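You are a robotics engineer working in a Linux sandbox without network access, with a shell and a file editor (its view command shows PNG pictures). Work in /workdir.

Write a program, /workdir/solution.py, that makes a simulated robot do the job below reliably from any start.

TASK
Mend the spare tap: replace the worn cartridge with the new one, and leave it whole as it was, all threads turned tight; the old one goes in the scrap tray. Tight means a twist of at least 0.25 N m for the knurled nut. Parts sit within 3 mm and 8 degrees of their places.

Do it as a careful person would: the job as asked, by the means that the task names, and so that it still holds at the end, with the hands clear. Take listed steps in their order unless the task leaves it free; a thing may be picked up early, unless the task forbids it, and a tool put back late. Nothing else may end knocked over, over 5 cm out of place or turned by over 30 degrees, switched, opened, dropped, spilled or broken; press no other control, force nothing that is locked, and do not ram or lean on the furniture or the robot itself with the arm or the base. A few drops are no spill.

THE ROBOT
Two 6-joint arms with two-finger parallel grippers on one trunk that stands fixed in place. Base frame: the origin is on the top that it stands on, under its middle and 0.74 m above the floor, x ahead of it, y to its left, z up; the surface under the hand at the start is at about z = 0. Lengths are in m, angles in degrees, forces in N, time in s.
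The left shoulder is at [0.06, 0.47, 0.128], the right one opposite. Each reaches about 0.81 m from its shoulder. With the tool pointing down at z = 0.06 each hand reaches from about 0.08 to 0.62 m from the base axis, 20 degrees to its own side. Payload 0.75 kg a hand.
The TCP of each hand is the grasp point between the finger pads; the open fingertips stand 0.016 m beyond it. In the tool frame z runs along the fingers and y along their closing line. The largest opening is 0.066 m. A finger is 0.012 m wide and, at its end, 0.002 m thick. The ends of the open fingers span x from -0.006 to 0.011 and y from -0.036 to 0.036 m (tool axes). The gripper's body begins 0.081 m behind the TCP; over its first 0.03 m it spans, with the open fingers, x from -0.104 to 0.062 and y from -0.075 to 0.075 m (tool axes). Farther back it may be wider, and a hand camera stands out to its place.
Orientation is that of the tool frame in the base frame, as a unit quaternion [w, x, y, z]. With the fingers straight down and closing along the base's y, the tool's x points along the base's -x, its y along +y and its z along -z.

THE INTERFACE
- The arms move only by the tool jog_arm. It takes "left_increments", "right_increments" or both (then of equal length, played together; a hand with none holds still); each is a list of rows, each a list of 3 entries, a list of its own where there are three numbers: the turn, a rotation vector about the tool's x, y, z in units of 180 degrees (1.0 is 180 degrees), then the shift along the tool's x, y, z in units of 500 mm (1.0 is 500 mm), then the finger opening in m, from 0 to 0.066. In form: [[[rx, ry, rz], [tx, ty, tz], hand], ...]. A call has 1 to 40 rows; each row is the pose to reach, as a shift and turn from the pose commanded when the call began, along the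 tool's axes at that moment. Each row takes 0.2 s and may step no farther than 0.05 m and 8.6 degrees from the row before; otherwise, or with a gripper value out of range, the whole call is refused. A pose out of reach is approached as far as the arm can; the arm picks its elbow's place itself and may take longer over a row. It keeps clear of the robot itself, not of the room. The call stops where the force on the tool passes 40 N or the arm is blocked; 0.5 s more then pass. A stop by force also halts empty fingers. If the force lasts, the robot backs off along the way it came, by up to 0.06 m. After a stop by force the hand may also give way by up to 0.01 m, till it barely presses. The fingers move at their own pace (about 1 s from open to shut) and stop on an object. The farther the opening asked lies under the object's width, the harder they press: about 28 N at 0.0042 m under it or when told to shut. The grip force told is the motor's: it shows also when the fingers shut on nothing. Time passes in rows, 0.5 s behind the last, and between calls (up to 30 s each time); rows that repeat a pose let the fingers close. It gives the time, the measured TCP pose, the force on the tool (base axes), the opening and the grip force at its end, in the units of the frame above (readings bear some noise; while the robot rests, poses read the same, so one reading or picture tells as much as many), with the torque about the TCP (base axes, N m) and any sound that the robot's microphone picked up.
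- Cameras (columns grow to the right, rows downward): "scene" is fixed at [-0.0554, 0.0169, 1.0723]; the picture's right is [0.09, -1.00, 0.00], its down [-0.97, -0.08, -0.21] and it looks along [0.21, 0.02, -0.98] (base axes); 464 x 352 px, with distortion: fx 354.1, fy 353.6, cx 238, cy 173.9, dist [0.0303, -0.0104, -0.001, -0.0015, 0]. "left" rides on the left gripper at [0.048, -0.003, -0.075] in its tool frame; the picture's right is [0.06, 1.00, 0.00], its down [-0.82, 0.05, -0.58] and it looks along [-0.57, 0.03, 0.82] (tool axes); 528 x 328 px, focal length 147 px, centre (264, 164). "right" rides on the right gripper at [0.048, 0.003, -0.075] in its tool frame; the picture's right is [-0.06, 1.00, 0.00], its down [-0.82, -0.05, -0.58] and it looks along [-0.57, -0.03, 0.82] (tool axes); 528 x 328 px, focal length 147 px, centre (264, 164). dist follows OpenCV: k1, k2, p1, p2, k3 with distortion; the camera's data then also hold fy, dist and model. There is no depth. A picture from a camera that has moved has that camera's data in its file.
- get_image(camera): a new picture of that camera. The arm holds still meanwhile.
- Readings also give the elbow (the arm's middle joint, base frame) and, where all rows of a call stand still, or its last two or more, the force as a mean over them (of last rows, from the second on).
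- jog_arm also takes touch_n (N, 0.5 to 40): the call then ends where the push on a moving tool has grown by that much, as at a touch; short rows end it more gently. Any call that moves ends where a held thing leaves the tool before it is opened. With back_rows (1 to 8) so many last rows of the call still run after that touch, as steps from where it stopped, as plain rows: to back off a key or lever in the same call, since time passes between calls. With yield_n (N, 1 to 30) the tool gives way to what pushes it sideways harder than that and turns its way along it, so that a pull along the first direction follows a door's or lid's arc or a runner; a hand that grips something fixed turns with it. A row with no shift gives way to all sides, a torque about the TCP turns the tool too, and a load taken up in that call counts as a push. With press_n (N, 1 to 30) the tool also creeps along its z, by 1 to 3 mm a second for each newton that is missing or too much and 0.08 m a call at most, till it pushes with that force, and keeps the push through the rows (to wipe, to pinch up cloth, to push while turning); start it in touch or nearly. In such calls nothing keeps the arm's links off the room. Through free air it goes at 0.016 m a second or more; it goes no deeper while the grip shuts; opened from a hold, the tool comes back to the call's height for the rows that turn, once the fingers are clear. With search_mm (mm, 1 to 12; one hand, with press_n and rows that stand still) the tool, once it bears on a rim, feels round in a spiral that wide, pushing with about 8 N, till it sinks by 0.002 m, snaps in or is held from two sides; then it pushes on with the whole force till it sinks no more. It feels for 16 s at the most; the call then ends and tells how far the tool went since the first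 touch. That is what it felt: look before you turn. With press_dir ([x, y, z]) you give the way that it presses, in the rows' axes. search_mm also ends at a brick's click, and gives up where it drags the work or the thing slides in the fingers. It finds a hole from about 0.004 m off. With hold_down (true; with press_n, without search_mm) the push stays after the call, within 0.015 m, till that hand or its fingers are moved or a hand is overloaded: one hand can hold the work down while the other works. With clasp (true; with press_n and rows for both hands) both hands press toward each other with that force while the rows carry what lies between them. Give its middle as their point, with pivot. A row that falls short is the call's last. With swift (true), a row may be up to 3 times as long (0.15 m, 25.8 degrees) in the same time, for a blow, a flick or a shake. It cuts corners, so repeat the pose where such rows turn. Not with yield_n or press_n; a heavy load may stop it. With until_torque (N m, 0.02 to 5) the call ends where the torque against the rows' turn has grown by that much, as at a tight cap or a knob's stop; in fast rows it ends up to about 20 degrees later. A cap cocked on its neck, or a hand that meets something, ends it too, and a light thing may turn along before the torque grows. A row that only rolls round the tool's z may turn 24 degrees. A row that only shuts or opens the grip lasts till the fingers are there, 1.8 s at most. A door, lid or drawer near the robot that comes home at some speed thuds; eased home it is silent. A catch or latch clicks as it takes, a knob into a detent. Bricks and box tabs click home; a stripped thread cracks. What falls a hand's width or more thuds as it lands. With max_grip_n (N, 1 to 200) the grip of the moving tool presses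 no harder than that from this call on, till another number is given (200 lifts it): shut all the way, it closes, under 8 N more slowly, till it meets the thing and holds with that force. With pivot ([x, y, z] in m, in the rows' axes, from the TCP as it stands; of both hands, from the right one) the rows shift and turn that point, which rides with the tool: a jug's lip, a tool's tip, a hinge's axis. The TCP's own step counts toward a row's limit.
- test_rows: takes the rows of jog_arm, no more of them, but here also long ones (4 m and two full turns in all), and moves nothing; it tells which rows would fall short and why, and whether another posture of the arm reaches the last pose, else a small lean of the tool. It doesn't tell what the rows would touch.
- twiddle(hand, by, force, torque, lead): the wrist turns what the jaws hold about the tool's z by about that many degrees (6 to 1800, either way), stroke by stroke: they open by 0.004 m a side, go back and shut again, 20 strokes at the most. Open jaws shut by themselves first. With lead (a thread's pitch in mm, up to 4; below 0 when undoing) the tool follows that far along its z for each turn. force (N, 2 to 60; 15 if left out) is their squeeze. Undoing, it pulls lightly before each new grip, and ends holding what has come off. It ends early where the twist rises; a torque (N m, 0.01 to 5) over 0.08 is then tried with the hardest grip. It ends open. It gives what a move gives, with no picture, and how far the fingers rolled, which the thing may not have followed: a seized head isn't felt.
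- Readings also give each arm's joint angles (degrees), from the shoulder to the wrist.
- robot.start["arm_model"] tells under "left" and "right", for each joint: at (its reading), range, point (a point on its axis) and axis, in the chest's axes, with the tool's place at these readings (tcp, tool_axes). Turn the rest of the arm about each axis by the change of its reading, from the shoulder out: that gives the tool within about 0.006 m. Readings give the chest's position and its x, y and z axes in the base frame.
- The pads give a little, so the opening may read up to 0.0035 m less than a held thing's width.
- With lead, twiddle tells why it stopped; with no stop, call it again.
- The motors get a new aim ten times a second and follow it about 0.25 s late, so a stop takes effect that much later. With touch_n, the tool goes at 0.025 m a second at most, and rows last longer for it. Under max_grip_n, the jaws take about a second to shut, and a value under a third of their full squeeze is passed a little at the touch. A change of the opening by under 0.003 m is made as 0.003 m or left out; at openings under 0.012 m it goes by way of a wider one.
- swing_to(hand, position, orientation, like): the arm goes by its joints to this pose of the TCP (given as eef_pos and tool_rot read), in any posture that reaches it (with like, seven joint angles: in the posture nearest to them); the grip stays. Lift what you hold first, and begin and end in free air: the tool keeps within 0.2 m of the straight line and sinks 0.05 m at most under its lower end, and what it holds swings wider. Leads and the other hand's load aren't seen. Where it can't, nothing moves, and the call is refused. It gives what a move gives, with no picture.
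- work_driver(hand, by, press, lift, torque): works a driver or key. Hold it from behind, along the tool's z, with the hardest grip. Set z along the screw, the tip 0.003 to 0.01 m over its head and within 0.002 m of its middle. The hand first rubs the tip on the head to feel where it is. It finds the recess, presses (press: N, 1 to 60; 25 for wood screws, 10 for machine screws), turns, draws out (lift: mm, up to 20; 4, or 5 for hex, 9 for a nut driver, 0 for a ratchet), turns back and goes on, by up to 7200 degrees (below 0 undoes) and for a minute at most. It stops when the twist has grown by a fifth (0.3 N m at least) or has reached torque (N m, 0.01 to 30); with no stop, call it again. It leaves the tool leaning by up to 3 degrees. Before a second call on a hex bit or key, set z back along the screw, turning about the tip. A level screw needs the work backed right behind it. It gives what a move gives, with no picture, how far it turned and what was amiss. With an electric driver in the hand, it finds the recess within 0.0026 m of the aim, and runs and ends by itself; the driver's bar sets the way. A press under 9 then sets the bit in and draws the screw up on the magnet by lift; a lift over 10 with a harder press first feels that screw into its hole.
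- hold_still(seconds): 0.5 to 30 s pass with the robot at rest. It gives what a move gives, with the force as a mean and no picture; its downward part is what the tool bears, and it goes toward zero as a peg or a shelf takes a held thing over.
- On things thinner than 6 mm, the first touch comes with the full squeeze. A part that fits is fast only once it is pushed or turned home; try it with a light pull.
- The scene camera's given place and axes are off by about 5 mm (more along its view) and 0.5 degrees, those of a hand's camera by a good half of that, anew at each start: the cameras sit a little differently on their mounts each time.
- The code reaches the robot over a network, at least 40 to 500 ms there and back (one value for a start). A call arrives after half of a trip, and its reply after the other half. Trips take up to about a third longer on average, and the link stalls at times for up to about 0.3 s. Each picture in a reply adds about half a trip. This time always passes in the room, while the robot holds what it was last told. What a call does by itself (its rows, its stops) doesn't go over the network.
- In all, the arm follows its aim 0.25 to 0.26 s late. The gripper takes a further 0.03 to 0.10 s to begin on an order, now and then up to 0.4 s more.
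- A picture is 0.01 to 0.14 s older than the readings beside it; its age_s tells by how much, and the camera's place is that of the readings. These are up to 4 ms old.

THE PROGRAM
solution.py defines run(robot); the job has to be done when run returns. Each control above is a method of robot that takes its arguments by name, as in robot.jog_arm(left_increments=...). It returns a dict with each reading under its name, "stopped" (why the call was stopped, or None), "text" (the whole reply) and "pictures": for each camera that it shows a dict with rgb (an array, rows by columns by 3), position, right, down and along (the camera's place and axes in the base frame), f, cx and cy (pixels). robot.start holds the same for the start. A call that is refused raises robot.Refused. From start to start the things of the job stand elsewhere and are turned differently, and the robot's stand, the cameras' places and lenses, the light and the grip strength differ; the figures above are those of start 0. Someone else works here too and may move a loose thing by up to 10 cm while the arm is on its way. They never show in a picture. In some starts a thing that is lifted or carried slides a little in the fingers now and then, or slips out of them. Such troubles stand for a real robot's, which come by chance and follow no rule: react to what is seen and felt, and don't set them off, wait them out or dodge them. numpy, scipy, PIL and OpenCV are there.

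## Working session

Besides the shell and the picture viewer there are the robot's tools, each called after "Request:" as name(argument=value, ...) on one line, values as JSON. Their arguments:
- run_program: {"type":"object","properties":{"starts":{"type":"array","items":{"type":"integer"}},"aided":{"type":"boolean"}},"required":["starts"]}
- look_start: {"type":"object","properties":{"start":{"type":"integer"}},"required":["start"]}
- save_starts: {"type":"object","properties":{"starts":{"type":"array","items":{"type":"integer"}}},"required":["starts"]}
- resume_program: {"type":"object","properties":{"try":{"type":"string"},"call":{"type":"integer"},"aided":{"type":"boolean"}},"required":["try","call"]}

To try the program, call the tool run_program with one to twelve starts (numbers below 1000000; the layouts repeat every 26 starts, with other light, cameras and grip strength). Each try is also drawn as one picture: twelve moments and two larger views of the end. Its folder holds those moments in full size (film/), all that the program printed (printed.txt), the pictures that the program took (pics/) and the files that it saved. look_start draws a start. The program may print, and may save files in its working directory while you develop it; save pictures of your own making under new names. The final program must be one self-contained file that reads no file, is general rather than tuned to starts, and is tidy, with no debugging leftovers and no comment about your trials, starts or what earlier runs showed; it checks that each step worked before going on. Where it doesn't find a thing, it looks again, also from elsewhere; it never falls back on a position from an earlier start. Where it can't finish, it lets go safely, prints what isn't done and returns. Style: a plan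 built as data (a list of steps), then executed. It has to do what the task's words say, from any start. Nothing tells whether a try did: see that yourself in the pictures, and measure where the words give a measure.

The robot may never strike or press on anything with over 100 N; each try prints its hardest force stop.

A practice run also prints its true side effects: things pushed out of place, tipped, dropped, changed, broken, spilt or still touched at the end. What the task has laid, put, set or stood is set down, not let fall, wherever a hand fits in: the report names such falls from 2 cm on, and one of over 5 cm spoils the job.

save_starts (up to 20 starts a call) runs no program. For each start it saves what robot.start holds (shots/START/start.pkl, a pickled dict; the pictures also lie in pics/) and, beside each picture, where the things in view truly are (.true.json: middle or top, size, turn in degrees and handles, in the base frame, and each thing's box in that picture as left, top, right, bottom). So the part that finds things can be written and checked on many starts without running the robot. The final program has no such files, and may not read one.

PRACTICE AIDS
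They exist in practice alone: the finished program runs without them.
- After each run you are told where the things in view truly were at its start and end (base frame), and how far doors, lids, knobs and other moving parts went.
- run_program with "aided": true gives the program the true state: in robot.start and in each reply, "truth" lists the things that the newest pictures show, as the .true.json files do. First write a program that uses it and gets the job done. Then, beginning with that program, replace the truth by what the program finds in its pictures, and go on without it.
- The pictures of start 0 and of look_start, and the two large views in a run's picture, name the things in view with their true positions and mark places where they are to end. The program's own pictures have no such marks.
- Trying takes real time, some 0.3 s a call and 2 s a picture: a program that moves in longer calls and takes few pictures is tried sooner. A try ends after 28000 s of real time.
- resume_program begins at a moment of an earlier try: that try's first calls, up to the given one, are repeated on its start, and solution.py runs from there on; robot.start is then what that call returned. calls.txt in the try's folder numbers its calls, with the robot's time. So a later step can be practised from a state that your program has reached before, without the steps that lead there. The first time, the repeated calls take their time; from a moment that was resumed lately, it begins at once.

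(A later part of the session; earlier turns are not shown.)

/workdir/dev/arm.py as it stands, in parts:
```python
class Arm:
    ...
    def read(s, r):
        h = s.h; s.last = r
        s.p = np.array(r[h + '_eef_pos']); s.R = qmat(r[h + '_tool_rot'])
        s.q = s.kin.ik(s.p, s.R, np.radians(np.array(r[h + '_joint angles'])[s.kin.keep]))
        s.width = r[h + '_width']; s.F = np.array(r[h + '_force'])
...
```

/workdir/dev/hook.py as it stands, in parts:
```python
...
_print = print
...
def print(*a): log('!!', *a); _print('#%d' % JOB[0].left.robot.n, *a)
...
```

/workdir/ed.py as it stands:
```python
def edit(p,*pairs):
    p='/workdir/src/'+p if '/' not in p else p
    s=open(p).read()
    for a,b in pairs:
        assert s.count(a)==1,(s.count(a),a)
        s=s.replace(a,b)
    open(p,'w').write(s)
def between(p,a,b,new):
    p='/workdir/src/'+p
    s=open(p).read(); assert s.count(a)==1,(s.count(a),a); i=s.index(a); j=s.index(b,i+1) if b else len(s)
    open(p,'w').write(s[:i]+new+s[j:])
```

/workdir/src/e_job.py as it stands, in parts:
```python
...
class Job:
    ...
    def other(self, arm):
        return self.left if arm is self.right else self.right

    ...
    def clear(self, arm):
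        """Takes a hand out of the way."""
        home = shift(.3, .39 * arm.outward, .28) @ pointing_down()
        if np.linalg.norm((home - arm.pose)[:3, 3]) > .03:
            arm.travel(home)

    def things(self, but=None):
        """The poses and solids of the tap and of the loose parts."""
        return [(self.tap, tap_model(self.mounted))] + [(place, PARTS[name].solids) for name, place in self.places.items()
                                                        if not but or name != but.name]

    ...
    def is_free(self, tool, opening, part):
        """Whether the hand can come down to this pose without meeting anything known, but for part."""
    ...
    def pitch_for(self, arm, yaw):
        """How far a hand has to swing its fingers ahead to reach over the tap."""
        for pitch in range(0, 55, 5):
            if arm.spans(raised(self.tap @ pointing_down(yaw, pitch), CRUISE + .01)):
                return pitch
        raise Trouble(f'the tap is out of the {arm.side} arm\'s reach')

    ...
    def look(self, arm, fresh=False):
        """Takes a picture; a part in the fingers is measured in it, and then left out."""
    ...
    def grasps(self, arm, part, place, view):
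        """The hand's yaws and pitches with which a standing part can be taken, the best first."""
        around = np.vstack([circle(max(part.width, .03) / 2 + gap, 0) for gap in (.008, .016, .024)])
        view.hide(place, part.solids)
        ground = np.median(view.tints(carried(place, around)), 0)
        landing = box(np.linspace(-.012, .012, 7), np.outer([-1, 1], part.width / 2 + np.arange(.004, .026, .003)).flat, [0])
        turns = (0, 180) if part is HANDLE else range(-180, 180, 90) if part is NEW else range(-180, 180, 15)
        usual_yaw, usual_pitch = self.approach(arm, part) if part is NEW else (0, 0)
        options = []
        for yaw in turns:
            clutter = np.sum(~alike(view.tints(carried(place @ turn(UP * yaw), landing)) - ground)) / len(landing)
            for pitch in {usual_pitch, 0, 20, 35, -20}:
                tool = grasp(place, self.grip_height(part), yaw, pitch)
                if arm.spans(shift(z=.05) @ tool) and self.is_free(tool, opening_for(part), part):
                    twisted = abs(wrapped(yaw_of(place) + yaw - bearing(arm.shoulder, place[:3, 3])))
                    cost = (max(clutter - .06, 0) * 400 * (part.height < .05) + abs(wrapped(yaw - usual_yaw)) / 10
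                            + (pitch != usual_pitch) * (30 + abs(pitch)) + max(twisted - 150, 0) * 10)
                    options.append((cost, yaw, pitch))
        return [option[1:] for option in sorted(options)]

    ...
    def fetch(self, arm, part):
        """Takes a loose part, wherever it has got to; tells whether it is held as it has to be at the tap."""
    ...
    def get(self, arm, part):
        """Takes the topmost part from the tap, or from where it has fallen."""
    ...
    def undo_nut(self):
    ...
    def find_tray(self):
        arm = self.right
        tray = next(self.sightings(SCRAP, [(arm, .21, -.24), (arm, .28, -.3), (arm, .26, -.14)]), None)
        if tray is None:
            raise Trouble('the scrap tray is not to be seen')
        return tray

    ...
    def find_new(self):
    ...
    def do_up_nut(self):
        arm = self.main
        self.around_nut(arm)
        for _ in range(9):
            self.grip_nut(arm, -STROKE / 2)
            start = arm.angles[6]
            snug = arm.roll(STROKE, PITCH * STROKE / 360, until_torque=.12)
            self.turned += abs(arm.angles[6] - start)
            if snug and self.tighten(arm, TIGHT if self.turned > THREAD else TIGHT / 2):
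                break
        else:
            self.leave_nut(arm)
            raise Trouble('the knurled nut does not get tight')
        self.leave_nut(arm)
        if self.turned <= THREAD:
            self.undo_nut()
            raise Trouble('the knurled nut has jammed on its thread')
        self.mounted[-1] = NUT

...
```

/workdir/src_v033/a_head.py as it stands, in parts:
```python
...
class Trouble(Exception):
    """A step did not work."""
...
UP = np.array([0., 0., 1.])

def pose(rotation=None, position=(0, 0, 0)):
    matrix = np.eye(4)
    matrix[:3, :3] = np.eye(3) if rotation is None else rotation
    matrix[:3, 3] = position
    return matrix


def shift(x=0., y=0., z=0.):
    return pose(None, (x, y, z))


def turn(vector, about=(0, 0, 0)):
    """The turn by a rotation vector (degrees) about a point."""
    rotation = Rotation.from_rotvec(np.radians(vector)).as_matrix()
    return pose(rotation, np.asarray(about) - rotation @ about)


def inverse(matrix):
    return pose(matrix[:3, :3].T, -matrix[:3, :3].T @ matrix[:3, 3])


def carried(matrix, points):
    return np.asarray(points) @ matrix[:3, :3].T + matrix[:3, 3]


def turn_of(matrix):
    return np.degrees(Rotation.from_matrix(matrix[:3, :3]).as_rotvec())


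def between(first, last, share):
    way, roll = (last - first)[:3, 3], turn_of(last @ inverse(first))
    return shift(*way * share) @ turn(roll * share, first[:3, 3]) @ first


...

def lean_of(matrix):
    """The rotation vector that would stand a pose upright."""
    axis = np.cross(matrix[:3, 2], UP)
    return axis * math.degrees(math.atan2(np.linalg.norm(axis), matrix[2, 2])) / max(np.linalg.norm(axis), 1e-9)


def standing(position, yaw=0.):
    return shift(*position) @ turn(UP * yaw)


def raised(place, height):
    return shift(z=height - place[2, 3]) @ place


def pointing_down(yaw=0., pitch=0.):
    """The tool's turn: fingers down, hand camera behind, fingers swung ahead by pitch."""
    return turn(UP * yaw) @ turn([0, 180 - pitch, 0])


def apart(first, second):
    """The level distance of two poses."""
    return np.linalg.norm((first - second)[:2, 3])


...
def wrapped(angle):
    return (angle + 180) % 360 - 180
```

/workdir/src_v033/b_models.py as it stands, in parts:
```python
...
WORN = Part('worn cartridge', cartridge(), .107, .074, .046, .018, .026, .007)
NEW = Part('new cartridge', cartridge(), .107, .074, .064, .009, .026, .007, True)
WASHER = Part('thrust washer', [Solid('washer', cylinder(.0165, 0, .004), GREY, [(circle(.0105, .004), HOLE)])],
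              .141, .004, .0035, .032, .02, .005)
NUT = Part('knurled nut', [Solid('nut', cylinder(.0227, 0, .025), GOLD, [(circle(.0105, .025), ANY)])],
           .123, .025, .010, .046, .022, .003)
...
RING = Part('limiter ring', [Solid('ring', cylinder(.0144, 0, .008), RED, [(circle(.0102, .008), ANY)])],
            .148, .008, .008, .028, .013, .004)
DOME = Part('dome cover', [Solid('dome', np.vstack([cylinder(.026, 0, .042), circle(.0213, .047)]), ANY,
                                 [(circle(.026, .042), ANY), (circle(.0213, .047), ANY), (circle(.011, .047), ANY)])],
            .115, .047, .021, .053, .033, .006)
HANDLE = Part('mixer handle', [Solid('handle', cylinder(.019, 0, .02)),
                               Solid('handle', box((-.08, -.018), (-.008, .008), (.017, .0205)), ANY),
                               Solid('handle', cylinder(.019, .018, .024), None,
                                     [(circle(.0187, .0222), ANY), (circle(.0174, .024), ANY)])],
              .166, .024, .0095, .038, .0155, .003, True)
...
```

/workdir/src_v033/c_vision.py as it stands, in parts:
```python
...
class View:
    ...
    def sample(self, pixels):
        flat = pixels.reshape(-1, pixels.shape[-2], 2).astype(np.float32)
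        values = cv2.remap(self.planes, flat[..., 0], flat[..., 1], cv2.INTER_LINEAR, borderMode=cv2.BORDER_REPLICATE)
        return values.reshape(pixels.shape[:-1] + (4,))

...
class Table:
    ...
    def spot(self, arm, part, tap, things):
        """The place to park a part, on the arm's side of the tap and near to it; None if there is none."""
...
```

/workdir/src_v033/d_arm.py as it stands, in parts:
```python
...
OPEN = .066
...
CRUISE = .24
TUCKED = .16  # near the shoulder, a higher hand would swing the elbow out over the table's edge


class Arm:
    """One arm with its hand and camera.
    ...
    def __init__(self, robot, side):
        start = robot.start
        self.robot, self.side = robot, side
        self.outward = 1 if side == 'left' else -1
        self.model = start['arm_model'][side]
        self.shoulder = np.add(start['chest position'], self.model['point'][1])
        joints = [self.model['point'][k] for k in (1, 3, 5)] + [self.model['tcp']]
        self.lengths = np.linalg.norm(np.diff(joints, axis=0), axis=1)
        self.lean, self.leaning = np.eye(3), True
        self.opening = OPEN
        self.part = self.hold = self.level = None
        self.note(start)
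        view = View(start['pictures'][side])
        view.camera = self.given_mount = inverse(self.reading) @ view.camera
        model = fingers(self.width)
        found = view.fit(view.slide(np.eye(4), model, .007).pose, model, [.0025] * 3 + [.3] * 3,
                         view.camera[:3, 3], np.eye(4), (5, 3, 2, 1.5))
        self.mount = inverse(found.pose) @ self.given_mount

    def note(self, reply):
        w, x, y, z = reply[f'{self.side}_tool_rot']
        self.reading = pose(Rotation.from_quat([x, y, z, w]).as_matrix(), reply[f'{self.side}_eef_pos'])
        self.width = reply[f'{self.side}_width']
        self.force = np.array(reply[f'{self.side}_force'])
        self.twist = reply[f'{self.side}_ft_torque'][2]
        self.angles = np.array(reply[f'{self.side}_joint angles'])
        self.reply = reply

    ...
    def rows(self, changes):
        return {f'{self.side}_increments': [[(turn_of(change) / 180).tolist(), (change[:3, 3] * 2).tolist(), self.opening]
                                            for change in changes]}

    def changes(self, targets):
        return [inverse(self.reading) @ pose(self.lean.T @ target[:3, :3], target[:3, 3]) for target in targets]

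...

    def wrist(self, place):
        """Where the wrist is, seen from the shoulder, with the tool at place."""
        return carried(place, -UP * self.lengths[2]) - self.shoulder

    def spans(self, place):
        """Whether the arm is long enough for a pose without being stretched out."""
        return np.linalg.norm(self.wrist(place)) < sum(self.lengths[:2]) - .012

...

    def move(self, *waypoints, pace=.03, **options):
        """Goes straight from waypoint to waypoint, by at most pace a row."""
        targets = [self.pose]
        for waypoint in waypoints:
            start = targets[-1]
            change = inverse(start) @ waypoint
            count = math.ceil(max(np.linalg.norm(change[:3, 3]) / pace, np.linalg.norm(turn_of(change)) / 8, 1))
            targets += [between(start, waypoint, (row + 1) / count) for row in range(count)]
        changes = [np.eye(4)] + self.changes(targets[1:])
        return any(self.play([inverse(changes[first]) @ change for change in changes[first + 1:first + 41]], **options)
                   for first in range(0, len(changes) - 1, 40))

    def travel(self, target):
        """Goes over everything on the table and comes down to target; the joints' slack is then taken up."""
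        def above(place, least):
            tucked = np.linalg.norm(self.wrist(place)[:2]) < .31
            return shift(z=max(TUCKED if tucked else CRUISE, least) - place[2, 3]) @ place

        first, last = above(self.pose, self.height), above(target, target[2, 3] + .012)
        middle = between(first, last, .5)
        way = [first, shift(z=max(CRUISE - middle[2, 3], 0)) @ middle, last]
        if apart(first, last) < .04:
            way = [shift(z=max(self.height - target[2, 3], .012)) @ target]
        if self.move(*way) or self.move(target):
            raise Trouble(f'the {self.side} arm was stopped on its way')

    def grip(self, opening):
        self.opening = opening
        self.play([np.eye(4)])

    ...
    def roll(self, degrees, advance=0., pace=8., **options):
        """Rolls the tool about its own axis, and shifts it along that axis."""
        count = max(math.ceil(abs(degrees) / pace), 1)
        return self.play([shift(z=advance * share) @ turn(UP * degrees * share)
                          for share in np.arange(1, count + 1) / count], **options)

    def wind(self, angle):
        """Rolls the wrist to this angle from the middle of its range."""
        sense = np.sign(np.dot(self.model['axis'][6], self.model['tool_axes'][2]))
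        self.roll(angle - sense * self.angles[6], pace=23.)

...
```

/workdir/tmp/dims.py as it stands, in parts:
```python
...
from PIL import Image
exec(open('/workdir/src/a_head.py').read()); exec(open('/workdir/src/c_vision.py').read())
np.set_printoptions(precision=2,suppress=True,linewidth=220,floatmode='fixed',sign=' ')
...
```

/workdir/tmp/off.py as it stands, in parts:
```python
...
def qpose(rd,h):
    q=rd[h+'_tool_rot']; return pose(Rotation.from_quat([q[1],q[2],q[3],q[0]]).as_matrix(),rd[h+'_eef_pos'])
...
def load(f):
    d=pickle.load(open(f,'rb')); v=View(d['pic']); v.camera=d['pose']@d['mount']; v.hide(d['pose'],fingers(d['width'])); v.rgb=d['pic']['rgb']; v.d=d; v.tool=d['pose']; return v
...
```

View /workdir/tmp/a.png

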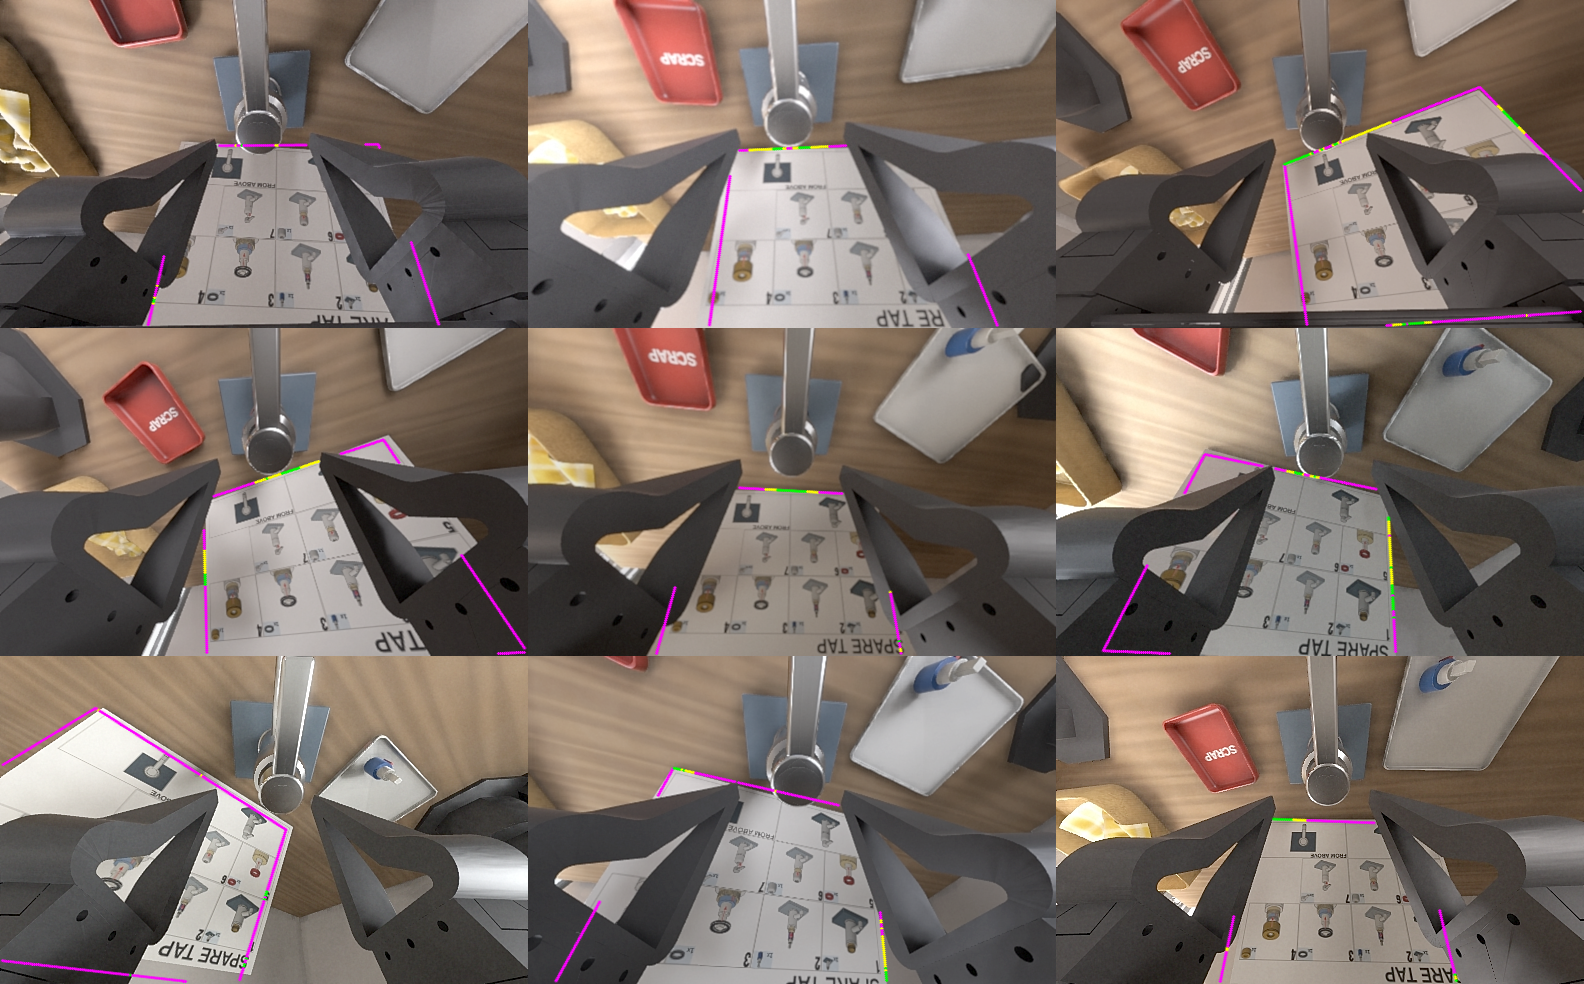

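```bash
cd /workdir; export OMP_NUM_THREADS=1 OPENBLAS_NUM_THREADS=1; python3 - <<'P'
from ed import *
edit('a_head.py',('''def pose(rotation=None''','''def unit(vector):
    return vector / max(np.linalg.norm(vector), 1e-9)


def pose(rotation=None'''),
('''    return axis * math.degrees(math.atan2(np.linalg.norm(axis), matrix[2, 2])) / max(np.linalg.norm(axis), 1e-9)
''','''    return unit(axis) * tilt_of(matrix)
'''),
('''    axis = np.cross(matrix[:3, 2], UP)
    return unit(axis) * tilt_of(matrix)
''','''    return unit(np.cross(matrix[:3, 2], UP)) * tilt_of(matrix)
'''),
('''def lean_of(matrix):''','''def tilt_of(matrix):
    return math.degrees(math.atan2(math.hypot(*matrix[:2, 2]), matrix[2, 2]))


def lean_of(matrix):'''))
edit('d_arm.py',('''TUCKED = .16  # near the shoulder, a higher hand would swing the elbow out over the table's edge
''','''ELBOW_ROOM = .1  # how far the elbow may swing out behind the shoulder
'''))
between('d_arm.py','    def wrist(self, place):','    def move(self','''    def joints(self, place):
        """Where the elbow and the wrist are with the tool at place."""
        upper, fore, hand = self.lengths
        way = carried(place, -UP * hand) - self.shoulder
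        span = np.linalg.norm(way)
        along = min((span ** 2 + upper ** 2 - fore ** 2) / (2 * span), upper)
        elbow = way * along / span + unit(UP - way * way[2] / span ** 2) * math.sqrt(upper ** 2 - along ** 2)
        return self.shoulder + elbow, self.shoulder + way

    def shortfall(self, place):
        """The level direction in which a pose has to give if it stretches or folds the arm too far; else None."""
        elbow, wrist = self.joints(place)
        out = unit((wrist - self.shoulder) * [1, 1, 0])
        if np.linalg.norm(wrist - self.shoulder) > sum(self.lengths[:2]) - .012:
            return -out
        if (self.shoulder - elbow) @ out > ELBOW_ROOM or unit(wrist - elbow) @ place[:3, 2] < -.5:
            return out
        return None

    def within(self, place):
        """The nearest pose to place that neither stretches nor folds the arm too far."""
        for _ in range(100):
            if (way := self.shortfall(place)) is None:
                break
            place = shift(*way * .005) @ place
        return place

    def hinge(self, place):
        """The axis round which the wrist is bent; its length is the sine of the bend."""
        elbow, wrist = self.joints(place)
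        return np.cross(unit(wrist - elbow), place[:3, 2])

    def rolled(self, place):
        return math.degrees(math.atan2(*self.hinge(place) @ place[:3, :2]))

    def reaches(self, place):
        """Whether a pose leaves all joints clear of their ends, and the wrist bent the usual way."""
        across = unit(np.cross(UP, self.joints(place)[1] - self.shoulder))
        return self.shortfall(place) is None and self.hinge(place) @ across > .2 and abs(self.rolled(place)) < 160

    def above(self, place):
        return self.within(raised(place, max(CRUISE, place[2, 3])))

''')
between('d_arm.py','    def travel(self','    def grip(self','''    def travel(self, target):
        """Goes over everything on the table and comes down to target; the joints' slack is then taken up."""
        first, last = self.above(self.pose), self.above(shift(z=.012) @ target)
        middle = between(first, last, .5) @ turn(UP * 180 * (abs(self.rolled(first) - self.rolled(last)) > 180))
        way = [first, self.within(middle), last]
        if apart(self.pose, target) < .04 and np.linalg.norm(turn_of(target @ inverse(self.pose))) < 30:
            way = [shift(z=max(self.height - target[2, 3], .012)) @ target]
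        if self.move(*way) or self.move(target):
            raise Trouble(f'the {self.side} arm was stopped on its way')

''')
edit('e_job.py',('if arm.spans(raised(self.tap @ pointing_down(yaw, pitch), CRUISE + .01)):','if arm.shortfall(raised(self.tap @ pointing_down(yaw, pitch), CRUISE + .01)) is None:'),
('arm.spans(shift(z=.05) @ tool) and','arm.reaches(shift(z=.05) @ tool) and'))
P
cat > tmp/r2.py <<'P'
exec(open('/workdir/tmp/off.py').read())
for r in ['033_start65','033_start68']:
    C,model=pickle.load(open(f'/workdir/runs/{r}/calls.pkl','rb'))
    for h in 'left','right':
        a=Arm.__new__(Arm); a.model=model[h]; a.shoulder=np.add(C[0][2]['chest position'],a.model['point'][1]); j=[a.model['point'][k] for k in (1,3,5)]+[a.model['tcp']]; a.lengths=np.linalg.norm(np.diff(j,axis=0),axis=1)
        E=[];R=[];bad=[];H=[]
        for c in C:
            P=qpose(c[2],h); E.append(a.joints(P)[0]-c[2][h+'_elbow']); R.append(wrapped(a.rolled(P)-c[2][h+'_joint angles'][6])); 
            if not a.reaches(P): bad.append(c[0])
        print(r,h,'elbow err',np.abs(E).max(0)*1000,'roll err',np.abs(R).max(),'unreach',bad[:30],a.lengths*1000)
P
python3 tmp/r2.py
```

```text
033_start65 left elbow err [ 0.97  1.19  0.95] roll err 173.92155256410845 unreach [] [ 305.90  299.94  199.81]
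033_start65 right elbow err [ 0.90  0.98  0.80] roll err 0.2802823444295086 unreach [] [ 305.89  300.01  199.81]
033_start68 left elbow err [ 1.50  2.72  5.89] roll err 179.88409235417157 unreach [370, 850, 853, 856, 859, 868, 877, 883, 884, 886, 887, 889, 895, 896, 922, 925, 946, 949, 955, 956, 958, 959, 961, 962, 964, 967, 968, 979, 986, 987] [ 305.86  300.01  199.72]
033_start68 right elbow err [ 0.75  1.12  0.87] roll err 0.25706001610461726 unreach [] [ 305.84  300.09  199.82]
```

```bash
cd /workdir; export OMP_NUM_THREADS=1 OPENBLAS_NUM_THREADS=1; cat > tmp/r2.py <<'P'
exec(open('/workdir/tmp/off.py').read())
for r in sorted(glob.glob('runs/03[23]_*')):
    C,model=pickle.load(open(f'{r}/calls.pkl','rb'))
    for h in 'left','right':
        a=Arm.__new__(Arm); a.model=model[h]; a.shoulder=np.add(C[0][2]['chest position'],a.model['point'][1]); j=[a.model['point'][k] for k in (1,3,5)]+[a.model['tcp']]; a.lengths=np.linalg.norm(np.diff(j,axis=0),axis=1)
        R=[];bad=[]
        for c in C:
            P=qpose(c[2],h); R.append(wrapped(a.rolled(P)-c[2][h+'_joint angles'][6]*(1 if h=='right' else -1))); 
            if not a.reaches(P) and c[0]<750: bad.append((c[0],a.shortfall(P) is None,round(a.rolled(P)),round(np.linalg.norm(a.hinge(P)),2)))
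        if bad or np.abs(R).max()>1: print(r,h,'roll err %.1f'%np.abs(R).max(),'unreach',bad[:4])
P
python3 tmp/r2.py; ./lg 033_start68 new 360 372
```

```text
runs/032_start62 left roll err 0.2 unreach [(363, False, 43, np.float64(0.95))]
runs/032_start64 left roll err 0.3 unreach [(353, False, 16, np.float64(1.0))]
runs/033_start66 right roll err 0.3 unreach [(425, False, 51, np.float64(0.93)), (437, False, 74, np.float64(0.88)), (440, False, 74, np.float64(0.89)), (443, False, 60, np.float64(0.94))]
runs/033_start68 left roll err 0.3 unreach [(370, False, -4, np.float64(0.88))]
runs/033_start69 left roll err 0.3 unreach [(394, False, 30, np.float64(0.96))]
runs/033_start70 left roll err 0.2 unreach [(362, False, 9, np.float64(0.98))]
runs/033_start71 right roll err 0.6 unreach [(307, False, 1, np.float64(0.98))]
runs/033_start72 right roll err 0.3 unreach [(716, True, -176, np.float64(0.87)), (717, True, -175, np.float64(0.87))]
runs/033_start73 right roll err 0.1 unreach [(6, False, 67, np.float64(0.91)), (7, False, 66, np.float64(0.93))]
runs/033_start74 left roll err 0.2 unreach [(364, False, 8, np.float64(0.93)), (365, False, 7, np.float64(0.98))]
 #360 530s l [151.2 182.2 89.4] yaw -77.7 lean [-0.0 0.0] F [-0.3, -0.3, 1.7] Tz 0.01 w 28.6 g 0.1
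 #361 532s l [151.2 181.7 86.7] yaw -77.7 lean [-0.0 0.0] F [-0.6, 0.0, 1.7] Tz 0.01 w 28.6 g 0.0
 #362 533s l [150.9 182.8 83.6] yaw -77.7 lean [-0.0 0.0] F [0.1, -1.0, 1.2] Tz 0.0 w 28.6 g 0.0
 #363 534s l [151.1 181.7 81.1] yaw -77.7 lean [-0.1 -0.1] F [0.5, -0.1, 2.1] Tz 0.01 w 28.6 g 0.1
 #364 535s l [151.1 182.2 77.3] yaw -77.7 lean [-0.0 0.0] F [-0.3, -0.4, 1.7] Tz 0.01 w 28.6 g 0.0
 #365 536s l [151.3 181.7 75.8] yaw -77.7 lean [-0.0 0.0] F [-0.1, 0.1, 2.2] Tz 0.01 w 28.6 g 0.1
 #366 537s l [151.1 181.6 74.0] yaw -77.7 lean [-0.1 0.1] F [0.4, -0.7, 2.5] Tz 0.01 w 28.6 g 0.1
 #367 539s l [150.9 181.9 72.9] yaw -77.3 lean [-0.4 -0.0] F [0.0, 1.4, 1.9] Tz 0.03 w 7.7 g 31.9
 #368 look new [145, 183, 41] y-74.0 t0
 fit_held 0.74 [2.4 0.0 69.3] yaw 90.8 lean [1.1 -178.7]
 #369 541s l [150.2 185.6 112.2] yaw -77.3 lean [-1.9 -0.5] F [-0.1, -0.3, -2.9] Tz 0.02 w 7.7 g 31.8
 < fetch True
 > aim left new cartridge
 #370 545s l [244.1 11.4 264.8] yaw -64.2 lean [-0.2 -0.4] F [-3.4, 5.5, -2.9] Tz 0.02 w 7.7 g 32.1
 #371 546s l [247.3 8.3 228.1] yaw -63.4 lean [-2.5 -1.3] F [3.9, -9.4, 3.5] Tz 0.02 w 7.7 g 31.8
 #372 look new [240, 10, 196] y-60.0 t2
 fit_held 0.89 [4.1 -0.0 69.7] yaw 93.3 lean [-2.0 179.5]
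 > seat left new cartridge
```

```bash
cd /workdir; export OMP_NUM_THREADS=1 OPENBLAS_NUM_THREADS=1; python3 - <<'P'
from ed import *
edit('d_arm.py',('''        sense = np.sign(np.dot(self.model['axis'][6], self.model['tool_axes'][2]))
        self.roll(angle - sense * self.angles[6], pace=23.)''','''        self.roll(angle - self.rolled(self.reading), pace=23.)'''),
('''        self.angles = np.array(reply[f'{self.side}_joint angles'])
''',''),
('''        self.model = start['arm_model'][side]
        self.shoulder = np.add(start['chest position'], self.model['point'][1])
        joints = [self.model['point'][k] for k in (1, 3, 5)] + [self.model['tcp']]
''','''        model = start['arm_model'][side]
        self.shoulder = np.add(start['chest position'], model['point'][1])
        joints = [model['point'][k] for k in (1, 3, 5)] + [model['tcp']]
'''),('abs(self.rolled(place)) < 160','abs(self.rolled(place)) < 165'))
edit('e_job.py',('start = arm.angles[6]','start = arm.rolled(arm.reading)'),('self.turned += abs(arm.angles[6] - start)','self.turned += arm.rolled(arm.reading) - start'))
P
cat > dev/x_drop.py <<'P'
def EXTRA(job):
    rnd = random.Random(int(job.tap[0, 3] * 1e6)); tags = []
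    def tag(*a): tags.append((job.left.robot.n,) + a); pickle.dump(tags, open('tags.pkl', 'wb'))
    def truth_of(part, arm):
        for t in arm.robot.truth or []:
            if t['name'] == part.name and 'centre' in t: return t
    def safe(arm, tool):
        return arm.reaches(tool) and job.is_free(shift(z=-.02) @ tool, OPEN, WORN) and np.linalg.norm(arm.joints(tool)[1][:2] - arm.shoulder[:2]) < .5
    def drop(arm, part, goal):
        start = raised(arm.pose, CRUISE); way = (goal - start)[:3, 3] * [1, 1, 0]
        share = rnd.uniform(.45, 1); n = 5
        if rnd.random() < .65:
            end = shift(*way * share) @ start; first = shift(*-unit(way) * min(.12, np.linalg.norm(way) * share)) @ end
        else:
            end = shift(*way) @ raised(start, rnd.uniform(.09, .16)); first = raised(end, CRUISE)
            if rnd.random() < .5: first, end = end, first
        end, first = arm.within(end), arm.within(first)
        arm.travel(first); arm.part = None
        rows = arm.rows(arm.changes([between(first, end, (k + 1) / n) for k in range(n)]))
        for row in rows[arm.side + '_increments'][3:]: row[2] = OPEN
        arm.opening = OPEN; arm.note(arm.robot.jog_arm(**rows)); arm.note(arm.robot.hold_still(seconds=3))
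        at = arm.pose; arm.travel(arm.above(arm.within(standing([*at[:2, 3], .24]) @ pointing_down()))); arm.look(); tag('survey', part.name, at); t = truth_of(part, arm)
        if not t:
            arm.robot.get_image(camera='scene'); t = truth_of(part, arm)
        _print(part.name, 'from', at[:3, 3] * 1000, 'to', t and ([round(x * 1000) for x in t['centre']], t.get('tilt')))
        if not t or t['centre'][2] < -.01: return
        c = np.array(t['centre']); who = arm if arm.reaches(shift(c[0], c[1], .12) @ pointing_down()) else job.other(arm); job.clear(job.other(who))
        for back, pitches, yaws in ((.1, (0, 25, 45), (0, 45, -45, 90, -90)), (.055, (0, 25, 45), rnd.sample(range(-180, 180, 30), 12)), (.055, (rnd.choice((45, -35)), 25), rnd.sample(range(-180, 180, 30), 12))):
            for tool in [shift(*c + UP * back) @ pointing_down(y, p) for p in pitches for y in yaws]:
                if safe(who, tool):
                    who.opening = OPEN; who.travel(tool); who.look(); tag('close', part.name); break
    arm = job.main
    for pitch in 25, 35:
        arm.travel(arm.within(shift(job.tap[0, 3] + .02, job.tap[1, 3], .26) @ pointing_down(0, pitch))); arm.look(); tag('leaflet')
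    for part in HANDLE, DOME, RING, NUT, WASHER, WORN, NEW:
        try:
            arm = job.right if part is WORN else job.left if part is NEW else job.main
            if part is NUT: job.undo_nut()
            if part is NEW:
                job.find_new(); job.fetch(arm, NEW); goal = job.tap @ shift(0, .07)
            else:
                if part is WORN: goal = job.find_tray()
                job.get(arm, part)
                if part is not WORN: goal = job.table.spot(arm, part, job.tap, job.things()) @ shift(rnd.uniform(-.03, .05), rnd.uniform(0, .08) * arm.outward)
            drop(arm, part, goal)
        except Trouble as e:
            _print(part.name, e)
            if not isinstance(e, Slip): break
    for arm in job.left, job.right:
        job.clear(job.other(arm))
        for x, y in (.2, .1), (.2, .25), (.35, .3):
            arm.travel(arm.within(shift(x, y * arm.outward, .24) @ pointing_down(0, -8))); arm.look(); tag('all')
    job.robot_end = [job.clear(a) for a in (job.left, job.right)]
P
./build.sh - 2 dev/x_drop.py
```

```text
(no output)
```

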